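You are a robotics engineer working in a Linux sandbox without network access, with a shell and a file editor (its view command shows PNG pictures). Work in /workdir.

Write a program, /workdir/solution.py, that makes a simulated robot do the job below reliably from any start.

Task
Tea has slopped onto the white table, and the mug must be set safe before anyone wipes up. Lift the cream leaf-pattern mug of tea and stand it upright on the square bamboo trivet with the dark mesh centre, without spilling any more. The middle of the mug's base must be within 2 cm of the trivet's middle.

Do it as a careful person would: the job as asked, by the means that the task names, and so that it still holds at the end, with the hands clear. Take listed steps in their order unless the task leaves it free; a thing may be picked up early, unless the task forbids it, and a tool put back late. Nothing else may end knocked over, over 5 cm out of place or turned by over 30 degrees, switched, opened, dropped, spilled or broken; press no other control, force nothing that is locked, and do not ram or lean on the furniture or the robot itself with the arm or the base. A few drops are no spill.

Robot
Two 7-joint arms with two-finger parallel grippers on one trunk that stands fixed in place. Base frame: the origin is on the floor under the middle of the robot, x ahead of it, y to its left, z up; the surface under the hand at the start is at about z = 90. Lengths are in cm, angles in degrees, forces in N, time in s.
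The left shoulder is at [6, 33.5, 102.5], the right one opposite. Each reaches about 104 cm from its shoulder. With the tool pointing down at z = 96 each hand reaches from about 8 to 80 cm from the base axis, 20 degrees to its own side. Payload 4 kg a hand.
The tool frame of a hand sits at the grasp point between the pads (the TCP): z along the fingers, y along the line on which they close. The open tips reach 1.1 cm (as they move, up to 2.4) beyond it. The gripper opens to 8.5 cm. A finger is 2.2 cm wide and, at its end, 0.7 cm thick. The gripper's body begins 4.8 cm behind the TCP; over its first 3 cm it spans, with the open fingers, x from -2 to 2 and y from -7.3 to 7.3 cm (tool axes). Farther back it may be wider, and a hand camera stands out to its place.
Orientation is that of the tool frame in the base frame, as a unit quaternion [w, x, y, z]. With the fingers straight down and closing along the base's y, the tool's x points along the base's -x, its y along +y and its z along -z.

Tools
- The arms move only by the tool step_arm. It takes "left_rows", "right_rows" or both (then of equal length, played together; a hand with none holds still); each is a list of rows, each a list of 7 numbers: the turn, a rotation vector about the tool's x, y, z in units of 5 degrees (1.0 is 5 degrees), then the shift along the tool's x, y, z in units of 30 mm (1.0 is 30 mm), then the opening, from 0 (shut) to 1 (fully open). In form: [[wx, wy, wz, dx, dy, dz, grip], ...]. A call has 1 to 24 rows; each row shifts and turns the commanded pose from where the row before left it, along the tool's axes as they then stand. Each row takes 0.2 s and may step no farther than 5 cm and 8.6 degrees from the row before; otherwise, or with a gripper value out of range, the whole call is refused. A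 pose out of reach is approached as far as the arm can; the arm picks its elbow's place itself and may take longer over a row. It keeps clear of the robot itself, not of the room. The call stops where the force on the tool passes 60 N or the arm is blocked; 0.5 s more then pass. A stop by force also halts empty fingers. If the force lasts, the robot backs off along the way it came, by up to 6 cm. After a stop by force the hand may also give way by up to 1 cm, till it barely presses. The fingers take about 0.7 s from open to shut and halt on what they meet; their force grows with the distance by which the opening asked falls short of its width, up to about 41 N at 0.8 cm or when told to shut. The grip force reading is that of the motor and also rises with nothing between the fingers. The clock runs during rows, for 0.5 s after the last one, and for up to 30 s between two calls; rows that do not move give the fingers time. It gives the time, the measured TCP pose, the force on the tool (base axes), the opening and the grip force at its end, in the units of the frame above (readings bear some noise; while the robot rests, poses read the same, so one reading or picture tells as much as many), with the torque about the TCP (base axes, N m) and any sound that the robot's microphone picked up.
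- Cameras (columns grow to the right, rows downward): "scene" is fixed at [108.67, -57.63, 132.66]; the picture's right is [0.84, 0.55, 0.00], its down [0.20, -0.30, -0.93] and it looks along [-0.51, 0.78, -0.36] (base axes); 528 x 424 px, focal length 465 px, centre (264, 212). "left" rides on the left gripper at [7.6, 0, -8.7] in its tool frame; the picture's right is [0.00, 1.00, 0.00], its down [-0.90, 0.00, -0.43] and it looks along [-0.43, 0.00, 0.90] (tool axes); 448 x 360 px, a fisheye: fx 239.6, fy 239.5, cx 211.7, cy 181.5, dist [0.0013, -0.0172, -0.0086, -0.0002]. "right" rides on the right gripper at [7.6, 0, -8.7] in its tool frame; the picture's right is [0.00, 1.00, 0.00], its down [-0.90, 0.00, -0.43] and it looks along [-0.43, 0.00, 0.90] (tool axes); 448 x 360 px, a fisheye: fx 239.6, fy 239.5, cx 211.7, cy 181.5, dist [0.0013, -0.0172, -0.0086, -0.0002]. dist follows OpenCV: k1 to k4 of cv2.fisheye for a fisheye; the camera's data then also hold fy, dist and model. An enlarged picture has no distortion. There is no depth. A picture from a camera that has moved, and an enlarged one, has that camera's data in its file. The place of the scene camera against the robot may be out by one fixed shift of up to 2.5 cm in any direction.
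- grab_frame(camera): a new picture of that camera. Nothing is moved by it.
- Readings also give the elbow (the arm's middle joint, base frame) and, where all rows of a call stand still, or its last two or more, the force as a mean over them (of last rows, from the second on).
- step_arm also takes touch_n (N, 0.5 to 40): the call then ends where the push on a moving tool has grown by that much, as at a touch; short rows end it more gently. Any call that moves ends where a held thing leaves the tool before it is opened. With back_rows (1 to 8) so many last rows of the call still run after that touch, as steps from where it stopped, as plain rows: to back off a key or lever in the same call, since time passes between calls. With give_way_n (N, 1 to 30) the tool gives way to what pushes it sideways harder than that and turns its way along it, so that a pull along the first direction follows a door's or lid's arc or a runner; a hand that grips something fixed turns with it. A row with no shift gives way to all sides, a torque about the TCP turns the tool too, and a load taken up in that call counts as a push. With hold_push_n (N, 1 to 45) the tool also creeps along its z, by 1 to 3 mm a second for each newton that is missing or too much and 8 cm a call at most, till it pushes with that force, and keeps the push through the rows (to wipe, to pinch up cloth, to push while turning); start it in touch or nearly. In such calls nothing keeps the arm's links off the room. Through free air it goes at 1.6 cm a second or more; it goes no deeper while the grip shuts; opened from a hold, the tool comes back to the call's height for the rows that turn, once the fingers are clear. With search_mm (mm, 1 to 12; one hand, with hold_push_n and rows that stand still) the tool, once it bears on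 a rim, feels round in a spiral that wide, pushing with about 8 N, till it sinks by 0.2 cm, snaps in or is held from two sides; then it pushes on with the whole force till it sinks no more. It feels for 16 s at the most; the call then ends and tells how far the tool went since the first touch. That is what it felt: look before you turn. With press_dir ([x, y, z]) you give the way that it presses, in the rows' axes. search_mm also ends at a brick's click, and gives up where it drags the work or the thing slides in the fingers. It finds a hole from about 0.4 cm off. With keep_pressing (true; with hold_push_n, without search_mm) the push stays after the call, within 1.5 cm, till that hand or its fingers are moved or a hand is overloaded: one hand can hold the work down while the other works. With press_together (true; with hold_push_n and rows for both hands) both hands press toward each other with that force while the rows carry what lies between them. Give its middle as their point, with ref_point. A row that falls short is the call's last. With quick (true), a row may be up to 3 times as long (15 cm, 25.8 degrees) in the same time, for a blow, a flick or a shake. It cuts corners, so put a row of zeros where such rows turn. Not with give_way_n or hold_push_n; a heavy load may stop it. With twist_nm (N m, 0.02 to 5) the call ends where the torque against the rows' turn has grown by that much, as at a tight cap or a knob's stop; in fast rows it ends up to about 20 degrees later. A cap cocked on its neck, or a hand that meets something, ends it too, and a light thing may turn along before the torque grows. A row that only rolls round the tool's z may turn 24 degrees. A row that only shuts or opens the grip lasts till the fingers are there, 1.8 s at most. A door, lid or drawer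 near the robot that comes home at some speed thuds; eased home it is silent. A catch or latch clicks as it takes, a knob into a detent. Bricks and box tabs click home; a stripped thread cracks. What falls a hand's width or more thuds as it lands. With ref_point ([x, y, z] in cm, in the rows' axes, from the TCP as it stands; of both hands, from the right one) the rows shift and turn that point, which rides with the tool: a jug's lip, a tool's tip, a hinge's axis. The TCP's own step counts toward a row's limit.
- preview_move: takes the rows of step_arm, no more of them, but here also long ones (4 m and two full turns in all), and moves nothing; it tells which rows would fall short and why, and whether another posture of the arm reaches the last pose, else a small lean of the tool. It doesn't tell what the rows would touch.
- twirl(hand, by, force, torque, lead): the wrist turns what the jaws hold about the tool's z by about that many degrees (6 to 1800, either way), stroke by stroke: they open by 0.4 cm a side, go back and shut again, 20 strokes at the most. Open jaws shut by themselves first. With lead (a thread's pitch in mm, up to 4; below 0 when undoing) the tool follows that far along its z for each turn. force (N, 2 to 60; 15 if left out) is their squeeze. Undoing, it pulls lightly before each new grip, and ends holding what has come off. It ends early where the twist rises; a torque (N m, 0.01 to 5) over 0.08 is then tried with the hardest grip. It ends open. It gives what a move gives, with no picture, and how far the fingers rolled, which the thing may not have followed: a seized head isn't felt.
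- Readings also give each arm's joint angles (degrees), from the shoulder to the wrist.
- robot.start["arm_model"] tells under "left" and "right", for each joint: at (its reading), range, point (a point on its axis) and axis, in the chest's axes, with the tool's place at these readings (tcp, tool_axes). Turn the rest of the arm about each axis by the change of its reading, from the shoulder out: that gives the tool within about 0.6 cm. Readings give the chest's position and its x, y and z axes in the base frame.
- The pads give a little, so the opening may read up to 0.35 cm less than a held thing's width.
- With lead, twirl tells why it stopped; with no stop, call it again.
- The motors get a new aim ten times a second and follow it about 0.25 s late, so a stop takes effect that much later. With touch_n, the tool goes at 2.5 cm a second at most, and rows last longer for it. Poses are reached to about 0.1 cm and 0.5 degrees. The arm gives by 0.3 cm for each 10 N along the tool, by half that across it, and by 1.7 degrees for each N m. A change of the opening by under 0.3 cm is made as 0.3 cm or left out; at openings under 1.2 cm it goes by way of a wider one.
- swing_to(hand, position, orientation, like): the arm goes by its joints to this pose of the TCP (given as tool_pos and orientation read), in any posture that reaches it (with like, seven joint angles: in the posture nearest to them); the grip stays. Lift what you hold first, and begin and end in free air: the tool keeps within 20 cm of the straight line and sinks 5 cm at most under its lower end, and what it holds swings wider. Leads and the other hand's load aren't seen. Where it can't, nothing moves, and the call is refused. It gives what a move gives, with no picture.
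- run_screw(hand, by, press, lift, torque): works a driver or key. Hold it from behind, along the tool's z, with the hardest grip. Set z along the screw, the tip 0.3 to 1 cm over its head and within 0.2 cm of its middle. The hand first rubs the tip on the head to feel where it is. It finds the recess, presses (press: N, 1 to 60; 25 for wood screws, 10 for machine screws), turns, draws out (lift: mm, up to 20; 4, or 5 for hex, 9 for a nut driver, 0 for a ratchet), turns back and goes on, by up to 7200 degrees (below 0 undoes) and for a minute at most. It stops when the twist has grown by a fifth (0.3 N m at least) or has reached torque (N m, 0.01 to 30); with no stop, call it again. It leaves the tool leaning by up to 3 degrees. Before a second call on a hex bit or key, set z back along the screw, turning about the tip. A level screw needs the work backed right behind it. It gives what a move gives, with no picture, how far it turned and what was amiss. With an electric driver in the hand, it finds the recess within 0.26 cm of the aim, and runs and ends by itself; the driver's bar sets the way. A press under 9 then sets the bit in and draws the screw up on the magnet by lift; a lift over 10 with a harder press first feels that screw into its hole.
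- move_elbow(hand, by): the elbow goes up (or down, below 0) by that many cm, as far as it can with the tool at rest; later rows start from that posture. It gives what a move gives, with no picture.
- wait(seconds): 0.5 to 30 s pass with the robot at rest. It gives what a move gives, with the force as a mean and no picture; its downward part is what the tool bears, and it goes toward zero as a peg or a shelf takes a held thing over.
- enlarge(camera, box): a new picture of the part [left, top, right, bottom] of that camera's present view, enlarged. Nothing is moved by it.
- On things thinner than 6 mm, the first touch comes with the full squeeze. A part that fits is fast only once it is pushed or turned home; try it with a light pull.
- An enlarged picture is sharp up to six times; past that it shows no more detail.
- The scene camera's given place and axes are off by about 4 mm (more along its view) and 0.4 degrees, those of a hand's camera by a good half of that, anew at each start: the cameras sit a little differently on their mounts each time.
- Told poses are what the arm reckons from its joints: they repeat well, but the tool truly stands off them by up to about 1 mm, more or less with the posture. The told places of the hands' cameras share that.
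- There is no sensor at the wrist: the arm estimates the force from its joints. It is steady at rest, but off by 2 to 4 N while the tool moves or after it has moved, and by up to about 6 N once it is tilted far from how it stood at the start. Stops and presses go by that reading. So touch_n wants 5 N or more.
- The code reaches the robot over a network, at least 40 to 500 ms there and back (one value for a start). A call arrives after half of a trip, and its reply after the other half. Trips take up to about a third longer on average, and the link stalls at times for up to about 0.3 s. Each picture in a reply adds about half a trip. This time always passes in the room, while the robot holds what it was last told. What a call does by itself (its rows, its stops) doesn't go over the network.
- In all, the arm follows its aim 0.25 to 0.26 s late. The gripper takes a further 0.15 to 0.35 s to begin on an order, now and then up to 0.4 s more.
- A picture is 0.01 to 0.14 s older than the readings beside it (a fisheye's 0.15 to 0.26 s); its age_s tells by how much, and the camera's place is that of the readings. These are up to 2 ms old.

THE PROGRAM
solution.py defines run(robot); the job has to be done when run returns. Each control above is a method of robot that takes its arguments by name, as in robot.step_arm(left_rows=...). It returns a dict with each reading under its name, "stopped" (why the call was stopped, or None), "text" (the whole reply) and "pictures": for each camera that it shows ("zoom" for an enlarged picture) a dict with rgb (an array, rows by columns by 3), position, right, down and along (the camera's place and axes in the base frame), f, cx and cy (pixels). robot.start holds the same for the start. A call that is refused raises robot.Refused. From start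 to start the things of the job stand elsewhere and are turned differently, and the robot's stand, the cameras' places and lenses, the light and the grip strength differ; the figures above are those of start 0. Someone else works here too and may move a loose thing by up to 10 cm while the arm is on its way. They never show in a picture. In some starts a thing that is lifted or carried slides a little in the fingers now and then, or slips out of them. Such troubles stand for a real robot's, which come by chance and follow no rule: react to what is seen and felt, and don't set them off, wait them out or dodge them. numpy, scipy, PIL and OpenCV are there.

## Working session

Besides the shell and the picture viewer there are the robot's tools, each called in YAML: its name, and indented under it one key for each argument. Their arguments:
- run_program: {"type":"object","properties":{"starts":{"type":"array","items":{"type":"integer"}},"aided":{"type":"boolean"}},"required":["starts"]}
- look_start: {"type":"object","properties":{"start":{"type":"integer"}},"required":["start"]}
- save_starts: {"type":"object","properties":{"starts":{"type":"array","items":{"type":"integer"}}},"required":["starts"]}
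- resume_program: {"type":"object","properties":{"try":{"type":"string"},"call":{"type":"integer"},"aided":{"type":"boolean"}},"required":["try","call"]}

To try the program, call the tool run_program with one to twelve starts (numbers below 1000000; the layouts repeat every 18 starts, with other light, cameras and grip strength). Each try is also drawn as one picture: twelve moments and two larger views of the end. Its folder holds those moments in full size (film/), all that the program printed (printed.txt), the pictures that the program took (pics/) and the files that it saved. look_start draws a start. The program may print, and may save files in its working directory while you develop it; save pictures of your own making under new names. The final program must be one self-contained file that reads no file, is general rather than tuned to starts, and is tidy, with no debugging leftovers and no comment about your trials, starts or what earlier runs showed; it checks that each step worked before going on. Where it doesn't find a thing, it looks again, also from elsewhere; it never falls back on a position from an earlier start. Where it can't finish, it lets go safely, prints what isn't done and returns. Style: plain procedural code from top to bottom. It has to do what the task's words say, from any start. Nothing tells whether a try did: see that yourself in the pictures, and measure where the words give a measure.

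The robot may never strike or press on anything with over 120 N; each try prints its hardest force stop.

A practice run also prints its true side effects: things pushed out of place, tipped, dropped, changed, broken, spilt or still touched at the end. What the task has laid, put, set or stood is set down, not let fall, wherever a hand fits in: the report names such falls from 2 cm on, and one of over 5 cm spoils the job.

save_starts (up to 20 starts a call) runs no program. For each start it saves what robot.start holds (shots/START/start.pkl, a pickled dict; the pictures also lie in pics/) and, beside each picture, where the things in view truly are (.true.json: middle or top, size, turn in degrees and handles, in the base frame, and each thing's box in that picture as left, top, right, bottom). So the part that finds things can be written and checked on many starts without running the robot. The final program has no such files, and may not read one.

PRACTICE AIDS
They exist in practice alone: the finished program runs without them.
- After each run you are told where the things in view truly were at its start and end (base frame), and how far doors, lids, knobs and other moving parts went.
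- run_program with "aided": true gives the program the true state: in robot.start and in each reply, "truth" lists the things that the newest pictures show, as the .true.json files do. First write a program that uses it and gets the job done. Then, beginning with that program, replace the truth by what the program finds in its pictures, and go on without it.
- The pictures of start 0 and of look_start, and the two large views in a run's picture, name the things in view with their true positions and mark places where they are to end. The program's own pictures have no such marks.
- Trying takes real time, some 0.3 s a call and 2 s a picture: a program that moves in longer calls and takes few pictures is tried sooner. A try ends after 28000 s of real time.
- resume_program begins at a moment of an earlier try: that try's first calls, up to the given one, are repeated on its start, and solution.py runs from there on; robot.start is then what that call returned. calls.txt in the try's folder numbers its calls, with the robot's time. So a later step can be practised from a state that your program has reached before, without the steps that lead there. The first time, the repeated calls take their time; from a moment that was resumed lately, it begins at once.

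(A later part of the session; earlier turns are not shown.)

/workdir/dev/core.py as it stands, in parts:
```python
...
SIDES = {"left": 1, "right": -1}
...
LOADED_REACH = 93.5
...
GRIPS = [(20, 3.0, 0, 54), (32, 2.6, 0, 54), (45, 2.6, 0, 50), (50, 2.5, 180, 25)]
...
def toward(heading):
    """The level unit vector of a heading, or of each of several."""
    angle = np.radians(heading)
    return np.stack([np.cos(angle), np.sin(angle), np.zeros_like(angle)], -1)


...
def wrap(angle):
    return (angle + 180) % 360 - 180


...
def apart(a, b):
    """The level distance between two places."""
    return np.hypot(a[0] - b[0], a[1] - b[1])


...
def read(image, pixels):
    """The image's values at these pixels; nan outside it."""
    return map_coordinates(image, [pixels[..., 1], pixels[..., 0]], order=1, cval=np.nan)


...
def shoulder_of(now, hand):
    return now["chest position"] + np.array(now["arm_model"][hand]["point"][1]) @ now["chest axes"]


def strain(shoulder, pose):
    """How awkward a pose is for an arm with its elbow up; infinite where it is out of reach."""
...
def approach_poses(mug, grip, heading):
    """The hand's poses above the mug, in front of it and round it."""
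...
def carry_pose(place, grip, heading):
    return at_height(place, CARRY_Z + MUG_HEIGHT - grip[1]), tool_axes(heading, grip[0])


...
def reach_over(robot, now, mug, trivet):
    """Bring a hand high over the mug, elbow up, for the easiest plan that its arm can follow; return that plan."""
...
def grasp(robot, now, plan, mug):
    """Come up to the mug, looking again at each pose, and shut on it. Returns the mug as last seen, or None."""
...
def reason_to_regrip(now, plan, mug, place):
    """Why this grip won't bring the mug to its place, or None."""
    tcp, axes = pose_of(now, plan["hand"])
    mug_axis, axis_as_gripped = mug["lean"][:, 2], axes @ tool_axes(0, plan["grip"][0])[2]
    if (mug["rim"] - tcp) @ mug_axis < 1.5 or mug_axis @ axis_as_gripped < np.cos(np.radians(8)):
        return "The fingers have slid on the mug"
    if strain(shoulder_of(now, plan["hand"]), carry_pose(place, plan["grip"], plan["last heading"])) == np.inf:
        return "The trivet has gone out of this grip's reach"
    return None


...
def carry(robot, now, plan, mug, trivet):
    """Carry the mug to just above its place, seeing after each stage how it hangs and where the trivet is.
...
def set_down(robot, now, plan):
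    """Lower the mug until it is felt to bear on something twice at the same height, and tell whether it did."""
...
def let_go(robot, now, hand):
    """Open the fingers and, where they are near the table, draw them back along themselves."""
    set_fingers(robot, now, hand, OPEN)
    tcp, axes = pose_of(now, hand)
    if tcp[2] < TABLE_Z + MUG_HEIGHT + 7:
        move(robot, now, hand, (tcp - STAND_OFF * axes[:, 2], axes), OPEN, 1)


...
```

View /workdir/dev/ends_015_017.png

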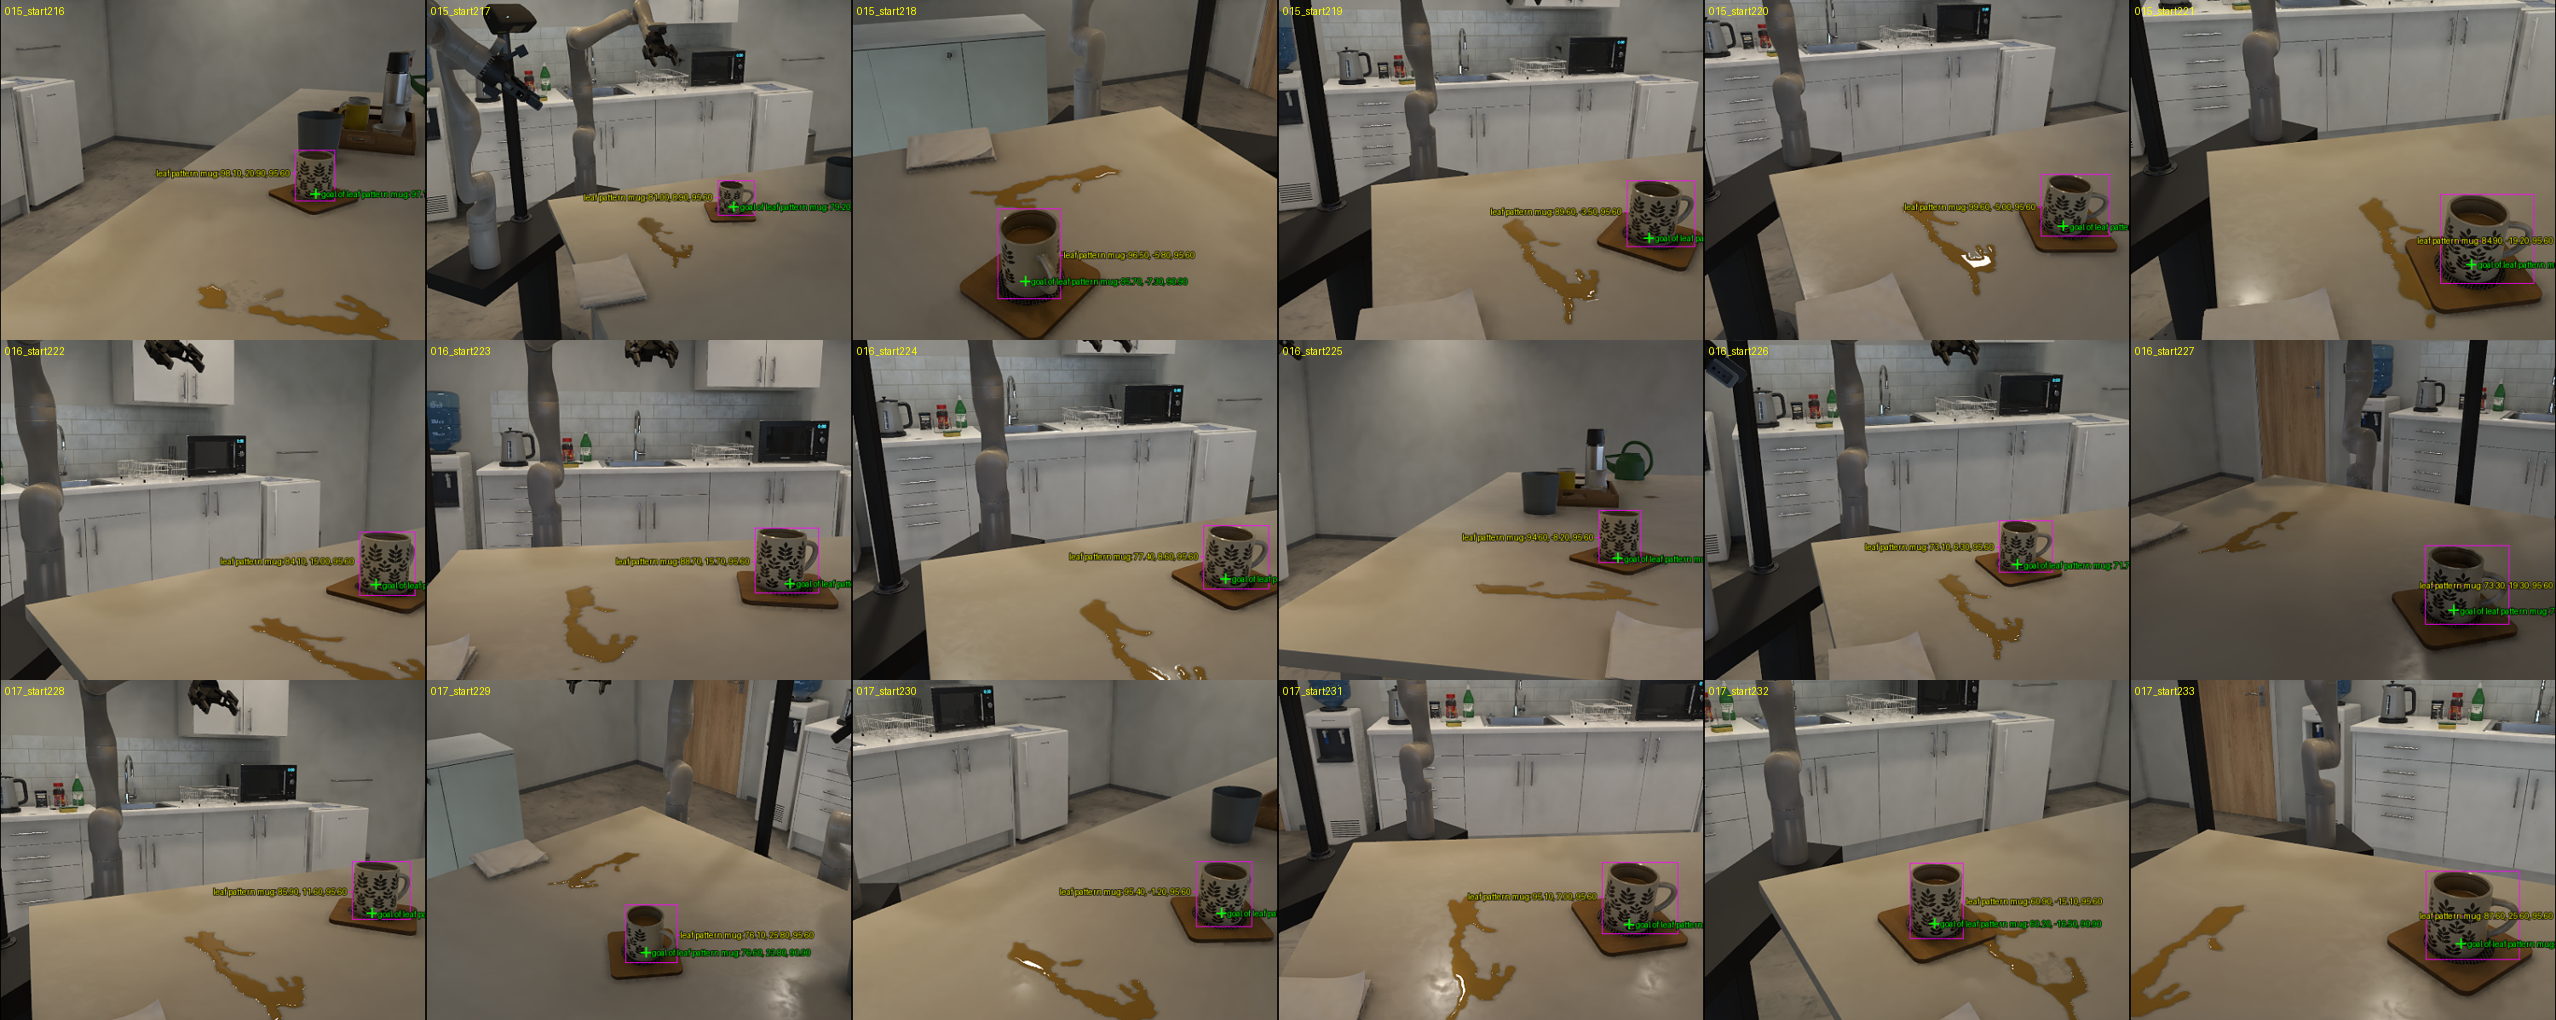

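```bash
cd /workdir && python3 - <<'EOF'
import glob
from PIL import Image, ImageDraw
rows=['015_start216','017_start232']
sheet=Image.new('RGB',(528*4,424*2))
for r,d in enumerate(rows):
    fs=sorted(glob.glob(f'runs/{d}/film/*.png'))
    print(fs)
    for c,k in enumerate([0,4,5,11]):
        im=Image.open(fs[k]).convert('RGB').resize((528,424))
        ImageDraw.Draw(im).text((5,5),d+' '+fs[k].split('/')[-1],fill=(255,255,0))
        sheet.paste(im,(c*528,r*424))
sheet.save('dev/puddle.png')
EOF
cat dev/tail.py; cat dev/inj_drop.py
```

```text
['runs/015_start216/film/00_0s.png', 'runs/015_start216/film/01_14s.png', 'runs/015_start216/film/02_33s.png', 'runs/015_start216/film/03_40s.png', 'runs/015_start216/film/04_54s.png', 'runs/015_start216/film/05_67s.png', 'runs/015_start216/film/06_80s.png', 'runs/015_start216/film/07_95s.png', 'runs/015_start216/film/08_109s.png', 'runs/015_start216/film/09_116s.png', 'runs/015_start216/film/10_131s.png', 'runs/015_start216/film/11_152s.png']
['runs/017_start232/film/00_0s.png', 'runs/017_start232/film/01_6s.png', 'runs/017_start232/film/02_21s.png', 'runs/017_start232/film/03_27s.png', 'runs/017_start232/film/04_40s.png', 'runs/017_start232/film/05_45s.png', 'runs/017_start232/film/06_56s.png', 'runs/017_start232/film/07_61s.png', 'runs/017_start232/film/08_71s.png', 'runs/017_start232/film/09_77s.png', 'runs/017_start232/film/10_90s.png', 'runs/017_start232/film/11_93s.png']


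# ======== development logging ========
import pickle as _pickle, time as _time
_run = run
class _Spy:
    def __init__(self, robot):
        self._r = robot; self.start = robot.start; self.Refused = robot.Refused; self.log = [('start', {}, dict(robot.start))]; _LOG[0] = self.log
    def __getattr__(self, name):
        f = getattr(self._r, name)
        def call(**kw):
            try:
                r = f(**kw)
            except self._r.Refused as e:
                self.log.append(('refused', kw, {'text': str(e)})); raise
            d = dict(r); d['truth'] = [t for t in d.get('truth', []) if 'leaf' in t['name'] or 'trivet' in t['name']]
            self.log.append((name, kw, d)); return r
        return call
_LOG = [None]
def _note(name):
    f = globals()[name]
    def g(*a, **k):
        _LOG[0].append(('>' + name, {}, {}))
        r = f(*a, **k)
        def strip(x):
            if isinstance(x, dict): return {k: strip(v) for k, v in x.items() if k != 'pic'}
            if isinstance(x, tuple): return tuple(strip(v) for v in x)
            return x
        _LOG[0].append(('<' + name, {}, {'result': strip(r)})); return r
    globals()[name] = g
for _n in ('survey', 'reach_over', 'grasp', 'carry', 'set_down', 'let_go', 'look_close', 'watch_trivet', 'camera_offset'):
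    _note(_n)
def run(robot):
    spy = _Spy(robot)
    try:
        globals().get('_before', lambda s: None)(spy)
        _run(spy)
    finally:
        _pickle.dump(spy.log, open('log.pkl', 'wb'))

# ---- test only: let the mug slide down once, at a given distance from the trivet
_move = move
_state = {'done': False}
def move(robot, now, hand, pose, opening, step, **options):
    T = {}
    for e in _LOG[0]:
        for t in e[2].get('truth', []):
            if 'leaf' in t['name']: T['m'] = np.array(t['centre']) - 2.1 * toward(t['yaw'])
            if 'trivet' in t['name'] and 'top' in t: T['g'] = np.array(t['top'])
    if opening == SHUT and not _state['done'] and options.get('touch_n') == 14:
        at = [11.0, 9.0, 7.5, 6.0][int(abs(robot.start['left_tool_pos'][0]) * 100) % 4]
        d = apart(T['m'], T['g']); here, axes = pose_of(now, hand); go = apart(here, pose[0])
        if go > 0.5 and d - go < at:
            _state['done'] = True
            share = np.clip((d - at) / go, 0, 1)
            _move(robot, now, hand, (here + share * (pose[0] - here), axes), opening, step)
            print("TEST drop at", at)
            set_fingers(robot, now, hand, 1.0); set_fingers(robot, now, hand, SHUT)
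    return _move(robot, now, hand, pose, opening, step, **options)
```

View /workdir/dev/puddle.png

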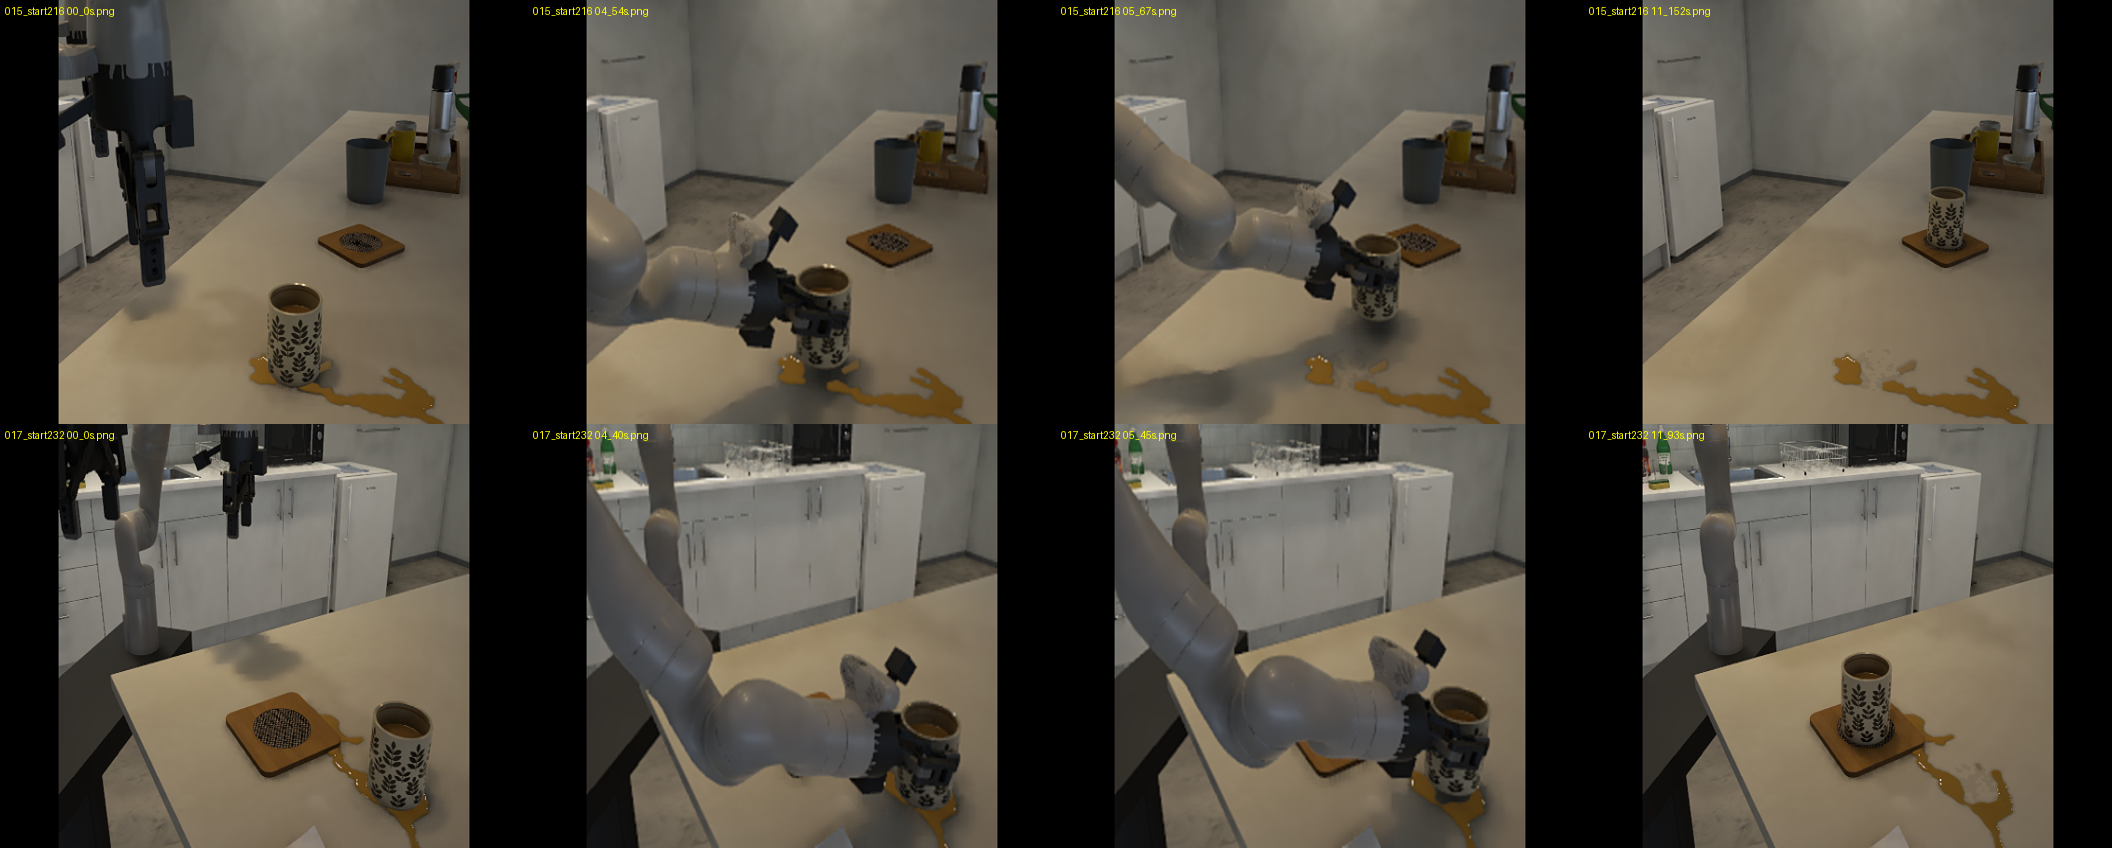

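```bash
cd /workdir && cp solution.py dev/final_v1.py && cat > dev/inj_moved.py <<'EOF'

# ---- test only: the first survey tells a stale place, as if the thing had been moved since
_survey = survey
_st = {'n': 0}
def survey(robot, now, hints):
    found = _survey(robot, now, hints)
    _st['n'] += 1
    if _st['n'] == 1 and found:
        rng = np.random.default_rng(int(abs(robot.start['left_tool_pos'][0]) * 1000))
        which, d, h = rng.integers(2), rng.choice([3.0, 6.0, 10.0]), rng.uniform(0, 360)
        print("TEST stale", ["mug", "trivet"][which], d, round(h))
        mug, trivet = found
        if which == 0:
            mug = dict(mug, rim=mug['rim'] + d * toward(h))
        else:
            trivet = trivet + d * toward(h)
        found = mug, trivet
    return found
EOF
cat dev/core.py dev/tail.py dev/inj_moved.py > solution.py
```

```text
(no output)
```

run_program:
  starts: [237,239,245,247,249,250,251,255]
  aided: true

```text
start 237: the program ran to its end; ended at 111 s after 81 calls; force stops 0; side effects: none; picture: runs/018_start237/film.png
truly, at the start (base frame, cm): leaf pattern mug middle [58.9, -32.1, 94.7], turned 57.0 degrees; bamboo trivet top [88.1, -4.9, 90.9], turned 168.0 degrees
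truly, at the end (base frame, cm): leaf pattern mug middle [89.5, -3.7, 95.6], turned 48.0 degrees; bamboo trivet top [88.1, -4.9, 90.9], turned 168.0 degrees
TEST stale trivet 6.0 213
Done: the mug stands 0.5 cm from the trivet's middle.

start 239: the program ran to its end; ended at 96 s after 73 calls; force stops 0; side effects: none; picture: runs/018_start239/film.png
truly, at the start (base frame, cm): leaf pattern mug middle [55.8, -15.6, 94.7], turned 57.0 degrees; bamboo trivet top [83.2, -20.1, 90.9], turned 34.0 degrees; bamboo trivet middle [83.2, -20.2, 90.4], turned 39.0 degrees; paper napkin middle [68.5, -47.7, 91.2], its own corners [[68.9, -35.7, 91.1], [56.7, -45.3, 91.2], [68.2, -59.7, 91.0], [80.3, -50.1, 91.2]], 100% lying open; paper napkin middle [68.8, -47.8, 91.5], its own corners [[68.8, -36.3, 93.2], [57.0, -45.7, 91.4], [68.8, -59.8, 91.4], [80.6, -49.8, 91.5]], 100% lying open; paper napkin middle [68.7, -47.6, 90.8], its own corners [[68.9, -35.6, 90.8], [56.9, -45.4, 90.8], [68.6, -59.6, 90.7], [80.5, -49.8, 90.8]], 100% lying open; paper napkin middle [69.1, -47.8, 91.3], its own corners [[69.0, -35.8, 91.3], [57.3, -46.0, 91.3], [69.3, -59.9, 91.2], [81.0, -49.7, 91.3]], 100% lying open; paper napkin middle [68.7, -47.4, 90.3], its own corners [[69.0, -35.4, 90.3], [56.9, -45.2, 90.3], [68.5, -59.4, 90.1], [80.6, -49.7, 90.3]], 100% lying open; paper napkin middle [69.0, -48.0, 90.9], its own corners [[68.7, -36.0, 90.9], [57.1, -46.2, 90.9], [69.3, -60.0, 90.8], [80.9, -49.8, 90.9]], 100% lying open
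truly, at the end (base frame, cm): leaf pattern mug middle [84.8, -19.2, 95.6], turned 19.0 degrees; bamboo trivet top [83.2, -20.1, 90.9], turned 34.0 degrees
TEST stale trivet 6.0 81
Done: the mug stands 0.3 cm from the trivet's middle.

start 245: the program ran to its end; ended at 191 s after 122 calls; force stops 0; side effects: none; picture: runs/018_start245/film.png
truly, at the start (base frame, cm): leaf pattern mug middle [86.1, -21.3, 94.7], turned 102.0 degrees; bamboo trivet top [73.5, 17.4, 90.9], turned 129.0 degrees; small table bin middle [50.5, 43.5, 96.5], turned -90.0 degrees; bamboo trivet middle [73.6, 17.4, 90.4], turned 134.0 degrees
truly, at the end (base frame, cm): leaf pattern mug middle [73.4, 19.5, 95.6], turned 98.0 degrees; bamboo trivet top [73.5, 17.4, 90.9], turned 129.0 degrees; small table bin middle [50.5, 43.5, 96.5], turned -90.0 degrees
TEST stale mug 3.0 8
The mug is no longer where it was.
The fingers have slid on the mug; setting the mug down for a new grip.
Done: the mug stands 0.1 cm from the trivet's middle.

start 247: the program ran to its end; ended at 125 s after 80 calls; force stops 0; side effects: none; picture: runs/018_start247/film.png
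truly, at the start (base frame, cm): leaf pattern mug middle [72.3, -18.2, 94.7], turned 102.0 degrees; bamboo trivet top [76.6, 23.8, 90.9], turned 140.0 degrees
truly, at the end (base frame, cm): leaf pattern mug middle [76.1, 25.7, 95.6], turned 100.0 degrees; bamboo trivet top [76.5, 23.8, 90.9], turned 140.0 degrees
TEST stale trivet 10.0 247
Done: the mug stands 0.4 cm from the trivet's middle.

start 249: the program ran to its end; ended at 119 s after 76 calls; force stops 0; side effects: none; picture: runs/018_start249/film.png
truly, at the start (base frame, cm): leaf pattern mug middle [69.5, -13.8, 94.7], turned 57.0 degrees; bamboo trivet top [93.8, 5.8, 90.9], turned -42.0 degrees
truly, at the end (base frame, cm): leaf pattern mug middle [94.5, 7.1, 95.6], turned 46.0 degrees; bamboo trivet top [93.7, 5.9, 90.9], turned -42.0 degrees
TEST stale trivet 3.0 232
Done: the mug stands 0.5 cm from the trivet's middle.

start 250: the program ran to its end; ended at 90 s after 69 calls; force stops 0; side effects: none; picture: runs/018_start250/film.png
truly, at the start (base frame, cm): leaf pattern mug middle [80.1, -21.8, 94.7], turned 57.0 degrees; bamboo trivet top [60.2, -16.5, 90.9], turned -140.0 degrees; bamboo trivet middle [60.2, -16.4, 90.4], turned -136.0 degrees; paper napkin middle [68.5, -47.7, 91.2], its own corners [[68.9, -35.7, 91.1], [56.7, -45.3, 91.2], [68.1, -59.7, 91.0], [80.3, -50.1, 91.2]], 100% lying open; paper napkin middle [68.8, -47.8, 91.5], its own corners [[68.8, -36.3, 93.2], [57.0, -45.8, 91.4], [68.8, -59.8, 91.4], [80.6, -49.8, 91.5]], 100% lying open; paper napkin middle [68.7, -47.6, 90.8], its own corners [[68.8, -35.6, 90.8], [56.9, -45.4, 90.8], [68.6, -59.6, 90.7], [80.5, -49.8, 90.8]], 100% lying open; paper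 napkin middle [69.1, -47.8, 91.3], its own corners [[69.0, -35.8, 91.3], [57.3, -46.0, 91.3], [69.3, -59.9, 91.2], [81.0, -49.7, 91.3]], 100% lying open; paper napkin middle [68.7, -47.4, 90.3], its own corners [[68.9, -35.4, 90.3], [56.9, -45.2, 90.3], [68.5, -59.4, 90.1], [80.6, -49.7, 90.3]], 100% lying open; paper napkin middle [68.8, -47.9, 90.4], its own corners [[69.1, -35.9, 90.4], [57.0, -45.5, 90.4], [68.4, -59.9, 90.2], [80.5, -50.3, 90.4]], 100% lying open; paper napkin middle [68.9, -47.9, 90.5], its own corners [[69.0, -35.8, 90.5], [57.1, -45.7, 90.5], [68.8, -59.9, 90.4], [80.8, -50.0, 90.5]], 100% lying open; paper napkin middle [68.8, -47.6, 90.1], its own corners [[68.5, -35.6, 90.1], [56.9, -45.8, 90.0], [69.1, -59.6, 89.9], [80.7, -49.3, 90.1]], 100% lying open; paper napkin middle [69.1, -47.6, 90.2], its own corners [[68.8, -35.6, 90.2], [57.2, -45.8, 90.1], [69.3, -59.7, 90.0], [80.9, -49.5, 90.2]], 100% lying open
truly, at the end (base frame, cm): leaf pattern mug middle [60.4, -14.5, 95.6], turned 74.0 degrees; bamboo trivet top [60.2, -16.6, 90.9], turned -140.0 degrees
TEST stale trivet 3.0 90
Done: the mug stands 0.3 cm from the trivet's middle.

start 251: the program ran to its end; ended at 176 s after 123 calls; force stops 0; side effects: none; picture: runs/018_start251/film.png
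truly, at the start (base frame, cm): leaf pattern mug middle [72.5, 7.8, 94.7], turned 57.0 degrees; bamboo trivet top [86.8, 24.5, 90.9], turned 10.0 degrees
truly, at the end (base frame, cm): leaf pattern mug middle [88.1, 25.7, 95.6], turned 48.0 degrees; bamboo trivet top [86.9, 24.5, 90.9], turned 10.0 degrees
TEST stale trivet 10.0 174
The arm keeps falling short; setting the mug down for a new grip.
The mug wasn't felt to touch down, though it is as low as the table.
Done: the mug stands 0.3 cm from the trivet's middle.

start 255: the program ran to its end; ended at 109 s after 80 calls; force stops 0; side effects: none; picture: runs/018_start255/film.png
truly, at the start (base frame, cm): leaf pattern mug middle [58.9, -32.1, 94.7], turned 57.0 degrees; bamboo trivet top [88.1, -5.0, 90.9], turned 168.0 degrees
truly, at the end (base frame, cm): leaf pattern mug middle [89.5, -4.0, 95.6], turned 38.0 degrees; bamboo trivet top [88.0, -5.0, 90.9], turned 168.0 degrees
TEST stale trivet 3.0 315
Done: the mug stands 0.5 cm from the trivet's middle.
```

```bash
cd /workdir && cp dev/final_v1.py solution.py && cat dev/rep.py | head -70; python3 dev/rep.py '018_start251' v 2>&1 | cut -c1-220 | head -120
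```

```text
import pickle,sys,glob,numpy as np
sys.path.insert(0,'/workdir/dev')
from core import *
np.set_printoptions(precision=1,suppress=True,linewidth=220,floatmode='fixed')
def tmug(r):
    t=[t for t in r.get('truth',[]) if 'leaf' in t['name']]
    if not t: return None
    t=t[0]; c=np.array(t['centre'])-2.1*toward(t['yaw'])
    return dict(rim=c+[0,0,4.7],yaw=t['yaw'],tilt=t['tilt'],foot=t['foot_top_z'][0])
def ttri(r):
    t=[t for t in r.get('truth',[]) if 'trivet' in t['name'] and 'top' in t]
    return np.array(t[0]['top']) if t else None
def report(d,verbose):
    L=pickle.load(open(d+'/log.pkl','rb')); m=g=None; hand=None; last=None; out=[]; zmin=999; stops=0; held=False; prev=0;wt=0
    for name,kw,r in L:
        m2=tmug(r); g2=ttri(r)
        if m2 and m and not held and apart(m2['rim'],m['rim'])>0.35: out.append(f"  !! mug moved {m2['rim']-m['rim']} yaw {m['yaw']}->{m2['yaw']} in {name} t={r.get('t')} tcp={r.get(str(hand)+'_tool_pos')}")
        if g2 is not None and g is not None and apart(g,g2)>0.35: out.append(f"  !! trivet moved {g2-g} in {name} t={r.get('t')} mug {m['rim']}")
        m=m2 or m; g=g if g2 is None else g2
        if name=='>carry': held=True; prev=None
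        if name=='>let_go': held=False
        if 't' in r:
            last=r; zmin=min(zmin,r['left_elbow'][2],r['right_elbow'][2])
            if held and m and hand:
                dep=m['rim'][2]-r[hand+'_tool_pos'][2]
                if prev is not None and abs(dep-prev)>0.35 or m['tilt']>3: out.append(f"  !! slid to depth {dep:.1f} tilt {m['tilt']} foot {m['foot']} to trivet {apart(m['rim'],g):.1f} w {r[hand+'_width']} stop={(r['stopped'] or '')[:70]}")
                prev=dep
            if verbose and hand: out.append(f"    {name} t={r['t']} {np.array(r[hand+'_tool_pos'])} F{np.array(r[hand+'_ft_force'])} w{r[hand+'_width']} "+(f"mug{m['rim']} tilt {m['tilt']} yaw {m['yaw']} hd {heading_of(pose_of(r,hand)[1][:,2]):.0f}" if m else '')+f" {(r['stopped'] or '')[:80]}")
            if r['stopped']: stops+=1
        if name=='refused': out.append('  refused '+r['text'][:150])
        if name=='preview_move' and 'fall short' in r['text']: out.append('  prev '+r['text'][:130])
        res=r.get('result')
        if name=='<survey': out.append('  survey '+('NONE' if not res else f"mug err {res[0]['rim']-m['rim']} handle err {wrap(res[0]['handle']-m['yaw']):.0f} trivet err {(res[1]-g)[:2]} true miss {apart(m['rim'],g):.1f}" if m else f"{res[0]['rim']} {res[0]['handle']} {res[1]}"))
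        if name=='<reach_over':
            out.append('  plan '+(f"{res['hand']} {res['grip']} hd {res['heading']:.0f}->{res['last heading']:.0f} to {res['place']} {res['to trivet']}" if res else 'NONE')); hand=res and res['hand']
        if name=='<look_close' and (verbose or not res or m and np.linalg.norm(res['rim']-m['rim'])>0.5): out.append('      look '+(f"{res['rim']-(m['rim'] if m else 0)} tilt {np.degrees(np.arccos(res['lean'][2,2])):.1f} q {res.get('quality',0):.2f}" if res else 'NONE'))
        if name=='<watch_trivet' and (verbose or res is None or g is not None and apart(res,g)>0.7): out.append('      trivet '+('NONE' if res is None else f"{(res-(0 if g is None else g))[:2]}"))
        if name=='<set_down' and not res: out.append('  set_down False')
    print(d.split('/')[-1],f"t={last['t']} elbow>={zmin:.0f} stops={stops}"); print('\n'.join(out))
if __name__=='__main__':
    for d in sorted(glob.glob('/workdir/runs/'+sys.argv[1]),key=lambda s:(s.split('_start')[0],int(s.split('_start')[1]))): report(d,len(sys.argv)>2)
018_start251 t=173.8 elbow>=112 stops=3
  survey mug err [-0.1 -0.3  0.0] handle err 3 trivet err [ 0.0 -0.4] true miss 24.1
  plan right (20, 3.0, 0, 54) hd 46->40 to [76.9 25.2 90.9] True
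    step_arm t=24.8 [ 64.4  -1.5 108.4] F[ 0.8 -0.7  1.4] w8.53 mug[71.4  6.0 99.4] tilt 0 yaw 57.0 hd 47 
      look [ 0.1  0.1 -0.0] tilt 0.6 q 0.00
    step_arm t=30.9 [65.8  0.2 99.6] F[2.8 0.5 1.5] w8.53 mug[71.4  6.0 99.4] tilt 0 yaw 57.0 hd 47 
    step_arm t=32.2 [65.8  0.2 99.3] F[ 1.7 -0.6  1.3] w8.53 mug[71.4  6.0 99.4] tilt 0 yaw 57.0 hd 46 
      look [ 0.1  0.0 -0.0] tilt 0.4 q 0.00
    step_arm t=38.1 [71.3  6.1 96.4] F[ 1.3 -1.6  1.0] w8.53 mug[71.4  6.0 99.4] tilt 0 yaw 57.0 hd 46 
    step_arm t=39.0 [71.3  6.0 96.4] F[ 1.4 -1.5  0.8] w8.53 mug[71.4  6.0 99.4] tilt 0 yaw 57.0 hd 46 
      look [ 0.1  0.0 -0.0] tilt 0.5 q 0.00
    step_arm t=41.2 [71.3  6.0 96.4] F[ 1.1 -1.8  1.4] w8.17 mug[71.4  6.0 99.4] tilt 0 yaw 57.0 hd 46 
    step_arm t=43.5 [71.4  6.1 98.6] F[ 1.6 -0.1 -4.4] w8.17 mug[ 71.4   6.0 101.6] tilt 0 yaw 57.0 hd 46 
      look [ 0.1  0.1 -0.1] tilt 0.4 q 0.00
      trivet [ 0.3 -0.3]
    step_arm t=49.3 [75.2 10.7 98.6] F[ 1.1 -0.5 -5.4] w8.17 mug[ 75.2  10.7 101.6] tilt 0 yaw 56.0 hd 45 
      look [ 0.1  0.1 -0.0] tilt 0.4 q 0.00
      trivet [ 0.3 -0.1]
    step_arm t=53.7 [77.5 13.4 98.7] F[ 3.0 -1.5 -4.6] w8.17 mug[ 77.5  13.4 101.6] tilt 0 yaw 55.0 hd 44 
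      look [0.1 0.1 0.0] tilt 0.4 q 0.00
      trivet [ 0.3 -0.1]
    step_arm t=58.4 [79.7 16.0 98.6] F[ 1.6 -1.4 -3.4] w8.17 mug[ 79.8  16.0 101.6] tilt 0 yaw 54.0 hd 43 
      look [ 0.1  0.1 -0.0] tilt 0.0 q 0.00
      trivet [ 0.3 -0.0]
    step_arm t=62.9 [82.0 18.7 98.7] F[ 2.1 -1.7 -5.0] w8.17 mug[ 82.1  18.7 101.6] tilt 1 yaw 52.0 hd 41 
      look [ 0.2  0.1 -0.0] tilt 0.4 q 0.00
      trivet [ 0.2 -0.0]
    step_arm t=67.4 [84.2 21.4 97.4] F[ 2.3 -1.0 -2.8] w8.17 mug[ 84.2  21.4 100.3] tilt 1 yaw 52.0 hd 41 
      look [0.2 0.1 0.1] tilt 0.9 q 0.00
      trivet [ 0.2 -0.1]
    step_arm t=70.7 [84.0 21.3 97.4] F[ 3.3 -0.6 -2.5] w8.17 mug[ 84.0  21.3 100.3] tilt 1 yaw 52.0 hd 41 
      look [0.2 0.1 0.0] tilt 1.0 q 0.00
      trivet [ 0.3 -0.0]
    step_arm t=74.7 [83.8 21.4 97.4] F[ 3.0  0.1 -5.4] w8.17 mug[ 83.8  21.4 100.3] tilt 1 yaw 52.0 hd 41 stopped in row 6 (right hand): the arm was blocked; the commanded pose is now th
      look [0.2 0.1 0.0] tilt 0.2 q 0.00
      trivet [-0.1 -0.1]
    step_arm t=78.0 [83.7 21.3 97.4] F[ 2.4 -1.1 -5.3] w8.17 mug[ 83.7  21.3 100.4] tilt 1 yaw 52.0 hd 41 
      look [ 0.2  0.1 -0.0] tilt 1.0 q 0.00
      trivet [-0.1 -0.1]
    step_arm t=81.3 [83.6 21.3 97.9] F[ 1.4  1.5 -3.7] w8.17 mug[ 83.6  21.3 100.9] tilt 0 yaw 52.0 hd 41 
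      look [ 0.1  0.1 -0.0] tilt 0.3 q 0.00
      trivet [ 0.1 -0.0]
    step_arm t=88.2 [83.8 21.3 97.4] F[4.0 1.1 1.6] w8.17 mug[ 83.8  21.2 100.4] tilt 1 yaw 52.0 hd 41 
    step_arm t=89.3 [83.8 21.3 97.4] F[4.3 1.5 2.3] w8.17 mug[ 83.8  21.2 100.4] tilt 1 yaw 52.0 hd 41 
  set_down False
    step_arm t=90.8 [83.8 21.3 97.3] F[3.1 0.2 0.4] w8.53 mug[ 83.8  21.3 100.3] tilt 0 yaw 51.0 hd 41 
    step_arm t=94.7 [77.7 16.1 99.8] F[2.7 0.9 1.1] w8.53 mug[ 83.8  21.3 100.3] tilt 0 yaw 51.0 hd 41 
    step_arm t=98.2 [ 72.4  11.6 120.0] F[ 2.9 -2.2 -0.3] w8.53 mug[ 83.8  21.3 100.3] tilt 0 yaw 51.0 hd 41 
    swing_to t=104.2 [ 40.0 -43.0 135.1] F[1.8 0.0 0.6] w8.53 mug[ 83.8  21.3 100.3] tilt 0 yaw 51.0 hd 40 
  survey mug err [-0.1 -0.3  0.0] handle err 6 trivet err [-0.1 -0.5] true miss 4.4
    swing_to t=113.5 [ 40.0 -43.0 135.0] F[ 0.6 -1.5  0.4] w8.53 mug[ 83.8  21.3 100.3] tilt 0 yaw 51.0 hd 40 
    move_elbow t=115.6 [ 40.0 -43.0 135.0] F[ 0.8 -1.8  0.1] w8.53 mug[ 83.8  21.3 100.3] tilt 0 yaw 51.0 hd 40 
  plan left (20, 3.0, 0, 54) hd 16->13 to [86.7 24.0 90.9] True
    step_arm t=119.0 [ 74.2  18.1 109.2] F[1.3 2.1 4.2] w8.53 mug[ 83.8  21.3 100.3] tilt 0 yaw 51.0 hd 16 
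      look [ 0.4  0.3 -0.5] tilt 1.2 q 0.00
    step_arm t=124.9 [ 76.2  19.3 100.3] F[3.4 2.1 4.0] w8.53 mug[ 83.8  21.3 100.3] tilt 0 yaw 51.0 hd 17 
    step_arm t=126.5 [76.4 19.3 99.8] F[3.5 1.6 4.3] w8.53 mug[ 83.8  21.3 100.3] tilt 0 yaw 51.0 hd 17 
      look [ 0.4  0.2 -0.2] tilt 0.7 q 0.00
    step_arm t=132.6 [84.0 21.3 97.2] F[-0.3  0.0  2.9] w8.53 mug[ 83.8  21.3 100.3] tilt 0 yaw 51.0 hd 17 
    step_arm t=133.5 [84.0 21.3 97.2] F[0.9 0.1 2.5] w8.53 mug[ 83.9  21.3 100.3] tilt 0 yaw 51.0 hd 17 
      look [ 0.3  0.1 -0.1] tilt 0.5 q 0.00
    step_arm t=135.7 [84.0 21.4 97.1] F[0.9 0.8 3.2] w8.14 mug[ 83.9  21.3 100.3] tilt 0 yaw 51.0 hd 16 
    step_arm t=137.7 [84.1 21.4 98.4] F[ 2.8  2.9 -0.5] w8.14 mug[ 84.0  21.2 101.6] tilt 0 yaw 51.0 hd 16 
      look [ 0.3  0.2 -0.1] tilt 0.5 q 0.00
      trivet [ 0.1 -0.1]
    step_arm t=142.1 [86.5 24.1 98.6] F[ 1.2  1.5 -1.6] w8.14 mug[ 86.3  23.9 101.7] tilt 1 yaw 49.0 hd 14 
      look [ 0.3  0.2 -0.1] tilt 0.0 q 0.00
      trivet [ 0.1 -0.1]
    step_arm t=145.0 [86.8 24.4 98.6] F[ 2.2  2.4 -2.8] w8.14 mug[ 86.7  24.2 101.8] tilt 1 yaw 48.0 hd 13 
      look [ 0.3  0.1 -0.0] tilt 0.1 q 0.00
      trivet [ 0.1 -0.1]
    step_arm t=150.4 [86.8 24.4 97.2] F[3.0 1.0 1.4] w8.14 mug[ 86.7  24.2 100.3] tilt 0 yaw 48.0 hd 13 stopped in row 16 (left hand): the force on the tool changed by as much as was a
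    step_arm t=152.5 [86.8 24.4 97.2] F[3.5 1.7 2.5] w8.14 mug[ 86.7  24.2 100.3] tilt 0 yaw 48.0 hd 13 stopped in row 7 (left hand): the force on the tool changed by as much as was as
    step_arm t=153.8 [86.8 24.4 97.2] F[3.0 0.7 4.8] w8.53 mug[ 86.7  24.1 100.3] tilt 0 yaw 48.0 hd 13 
    step_arm t=157.7 [ 79.0  22.6 100.1] F[2.3 1.6 5.0] w8.53 mug[ 86.7  24.1 100.3] tilt 0 yaw 48.0 hd 13 
    step_arm t=161.0 [ 79.0  22.5 120.0] F[2.8 0.7 3.1] w8.53 mug[ 86.7  24.1 100.3] tilt 0 yaw 48.0 hd 13 
    swing_to t=173.8 [ 40.1  43.0 134.9] F[ 0.4  1.0 -1.5] w8.53 mug[ 86.7  24.1 100.3] tilt 0 yaw 48.0 hd -40 
  survey mug err [-0.1 -0.3  0.0] handle err 6 trivet err [-0.1 -0.4] true miss 0.4
```

View /workdir/runs/018_start251/film.png

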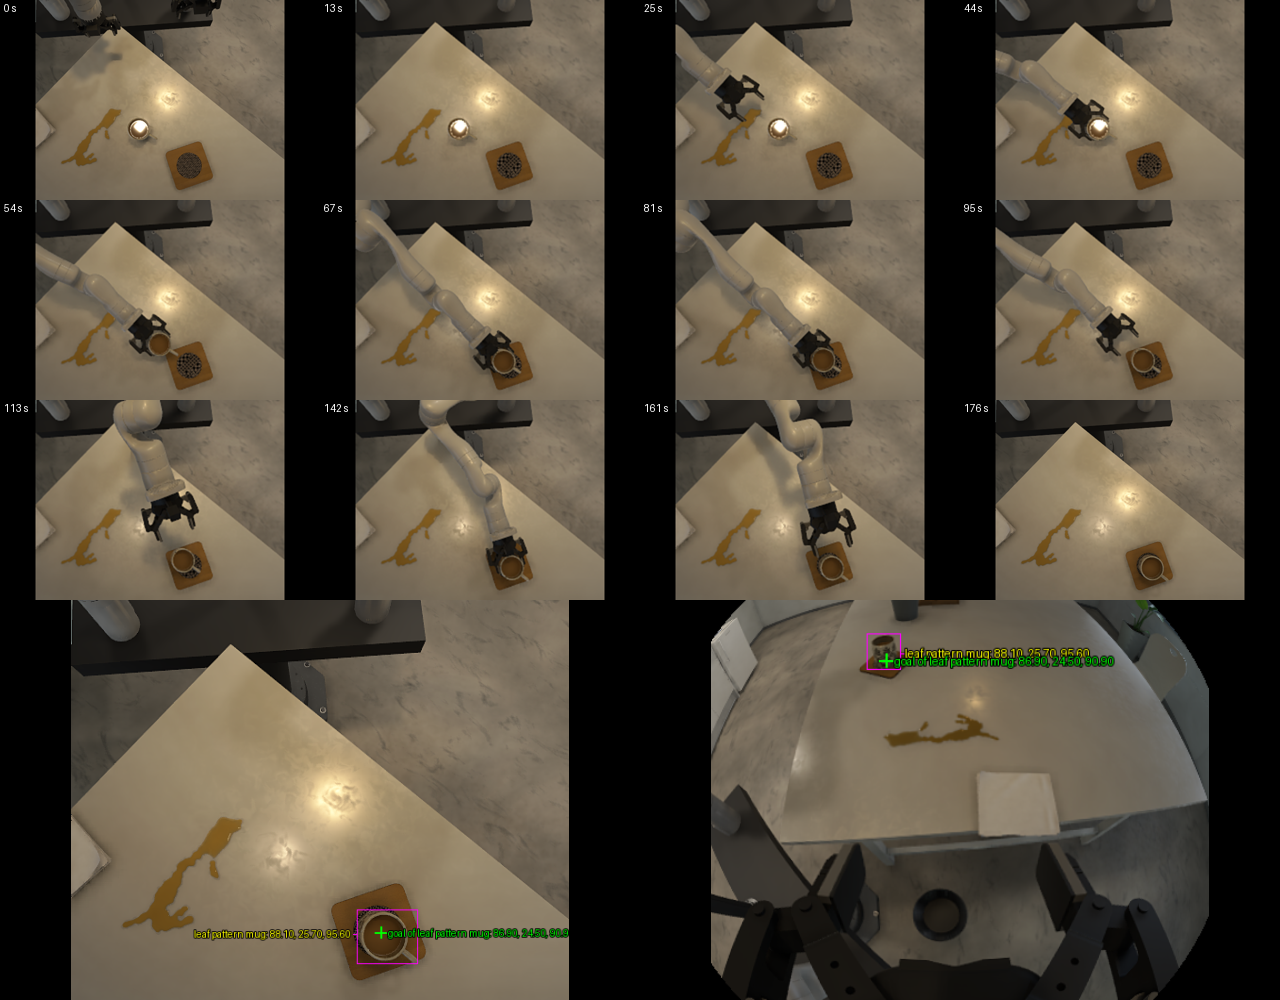

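```bash
cd /workdir && python3 - <<'EOF'
p='dev/core.py'
s=open(p).read()
old='''    if strain(shoulder_of(now, plan["hand"]), carry_pose(place, plan["grip"], plan["last heading"])) == np.inf:
        return "The trivet has gone out of this grip's reach"
'''
new='''    shoulder = shoulder_of(now, plan["hand"])
    too_far = apart(place, shoulder) > max(LOADED_REACH, apart(plan["place"], shoulder)) + 1.5
    if too_far or strain(shoulder, carry_pose(place, plan["grip"], plan["last heading"])) == np.inf:
        return "The trivet has gone out of this grip's reach"
'''
assert old in s
s=s.replace(old,new)
old="The mug wasn't felt to touch down, though it is as low as the table."
assert old in s
s=s.replace(old,"The mug wasn't felt to touch down, though the hand was sent as low as the table.")
open(p,'w').write(s)
EOF
cat > dev/inj_turn.py <<'EOF'

# ---- test only: the robot first turns the mug so that its handle points elsewhere
def _before(robot):
    global plans_for
    real = plans_for
    rng = np.random.default_rng(int(abs(robot.start['left_tool_pos'][0]) * 1000))
    goal = float(rng.choice([-150, -120, -90, -45, 0, 130, 160]))
    def turning(now, mug, trivet):
        out = []
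        for hand in SIDES:
            sh = shoulder_of(now, hand)
            if apart(mug['rim'], sh) > 90: continue
            for rank, grip in enumerate(GRIPS[:3]):
                for off in np.linspace(-grip[3], grip[3], 9):
                    h = wrap(mug['handle'] - off)
                    c = max(strain(sh, p) for p in approach_poses(mug, grip, h))
                    if c > 3: continue
                    for share in (1, .8, .6, .4, .25, .15):
                        d = share * np.clip(goal - wrap(mug['handle']), -110, 110)
                        c2 = strain(sh, carry_pose(mug['rim'], grip, h + d))
                        if c2 < 3:
                            out.append((c + c2 + .5 * rank - abs(d) / 15, dict(hand=hand, grip=grip, heading=h, place=mug['rim'], **{'last heading': h + d, 'to trivet': False})))
                            break
        return [p for _, p in sorted(out, key=lambda e: e[0])]
    plans_for = turning
    now = dict(robot.start)
    for _ in range(4):
        mug, trivet = survey(robot, now, [])
        if abs(goal - wrap(mug['handle'])) < 15 or _ == 3: break
        plan = reach_over(robot, now, mug, trivet)
        if not plan: break
        m = grasp(robot, now, plan, mug)
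        if m:
            carry(robot, now, plan, m, trivet); set_down(robot, now, plan)
        let_go(robot, now, plan['hand'])
    plans_for = real
    print("TEST goal", goal, "handle now", wrap(mug['handle']), "t", now['t'])
    robot.start = now
EOF
cat dev/core.py dev/tail.py dev/inj_turn.py > solution.py
```

```text
(no output)
```

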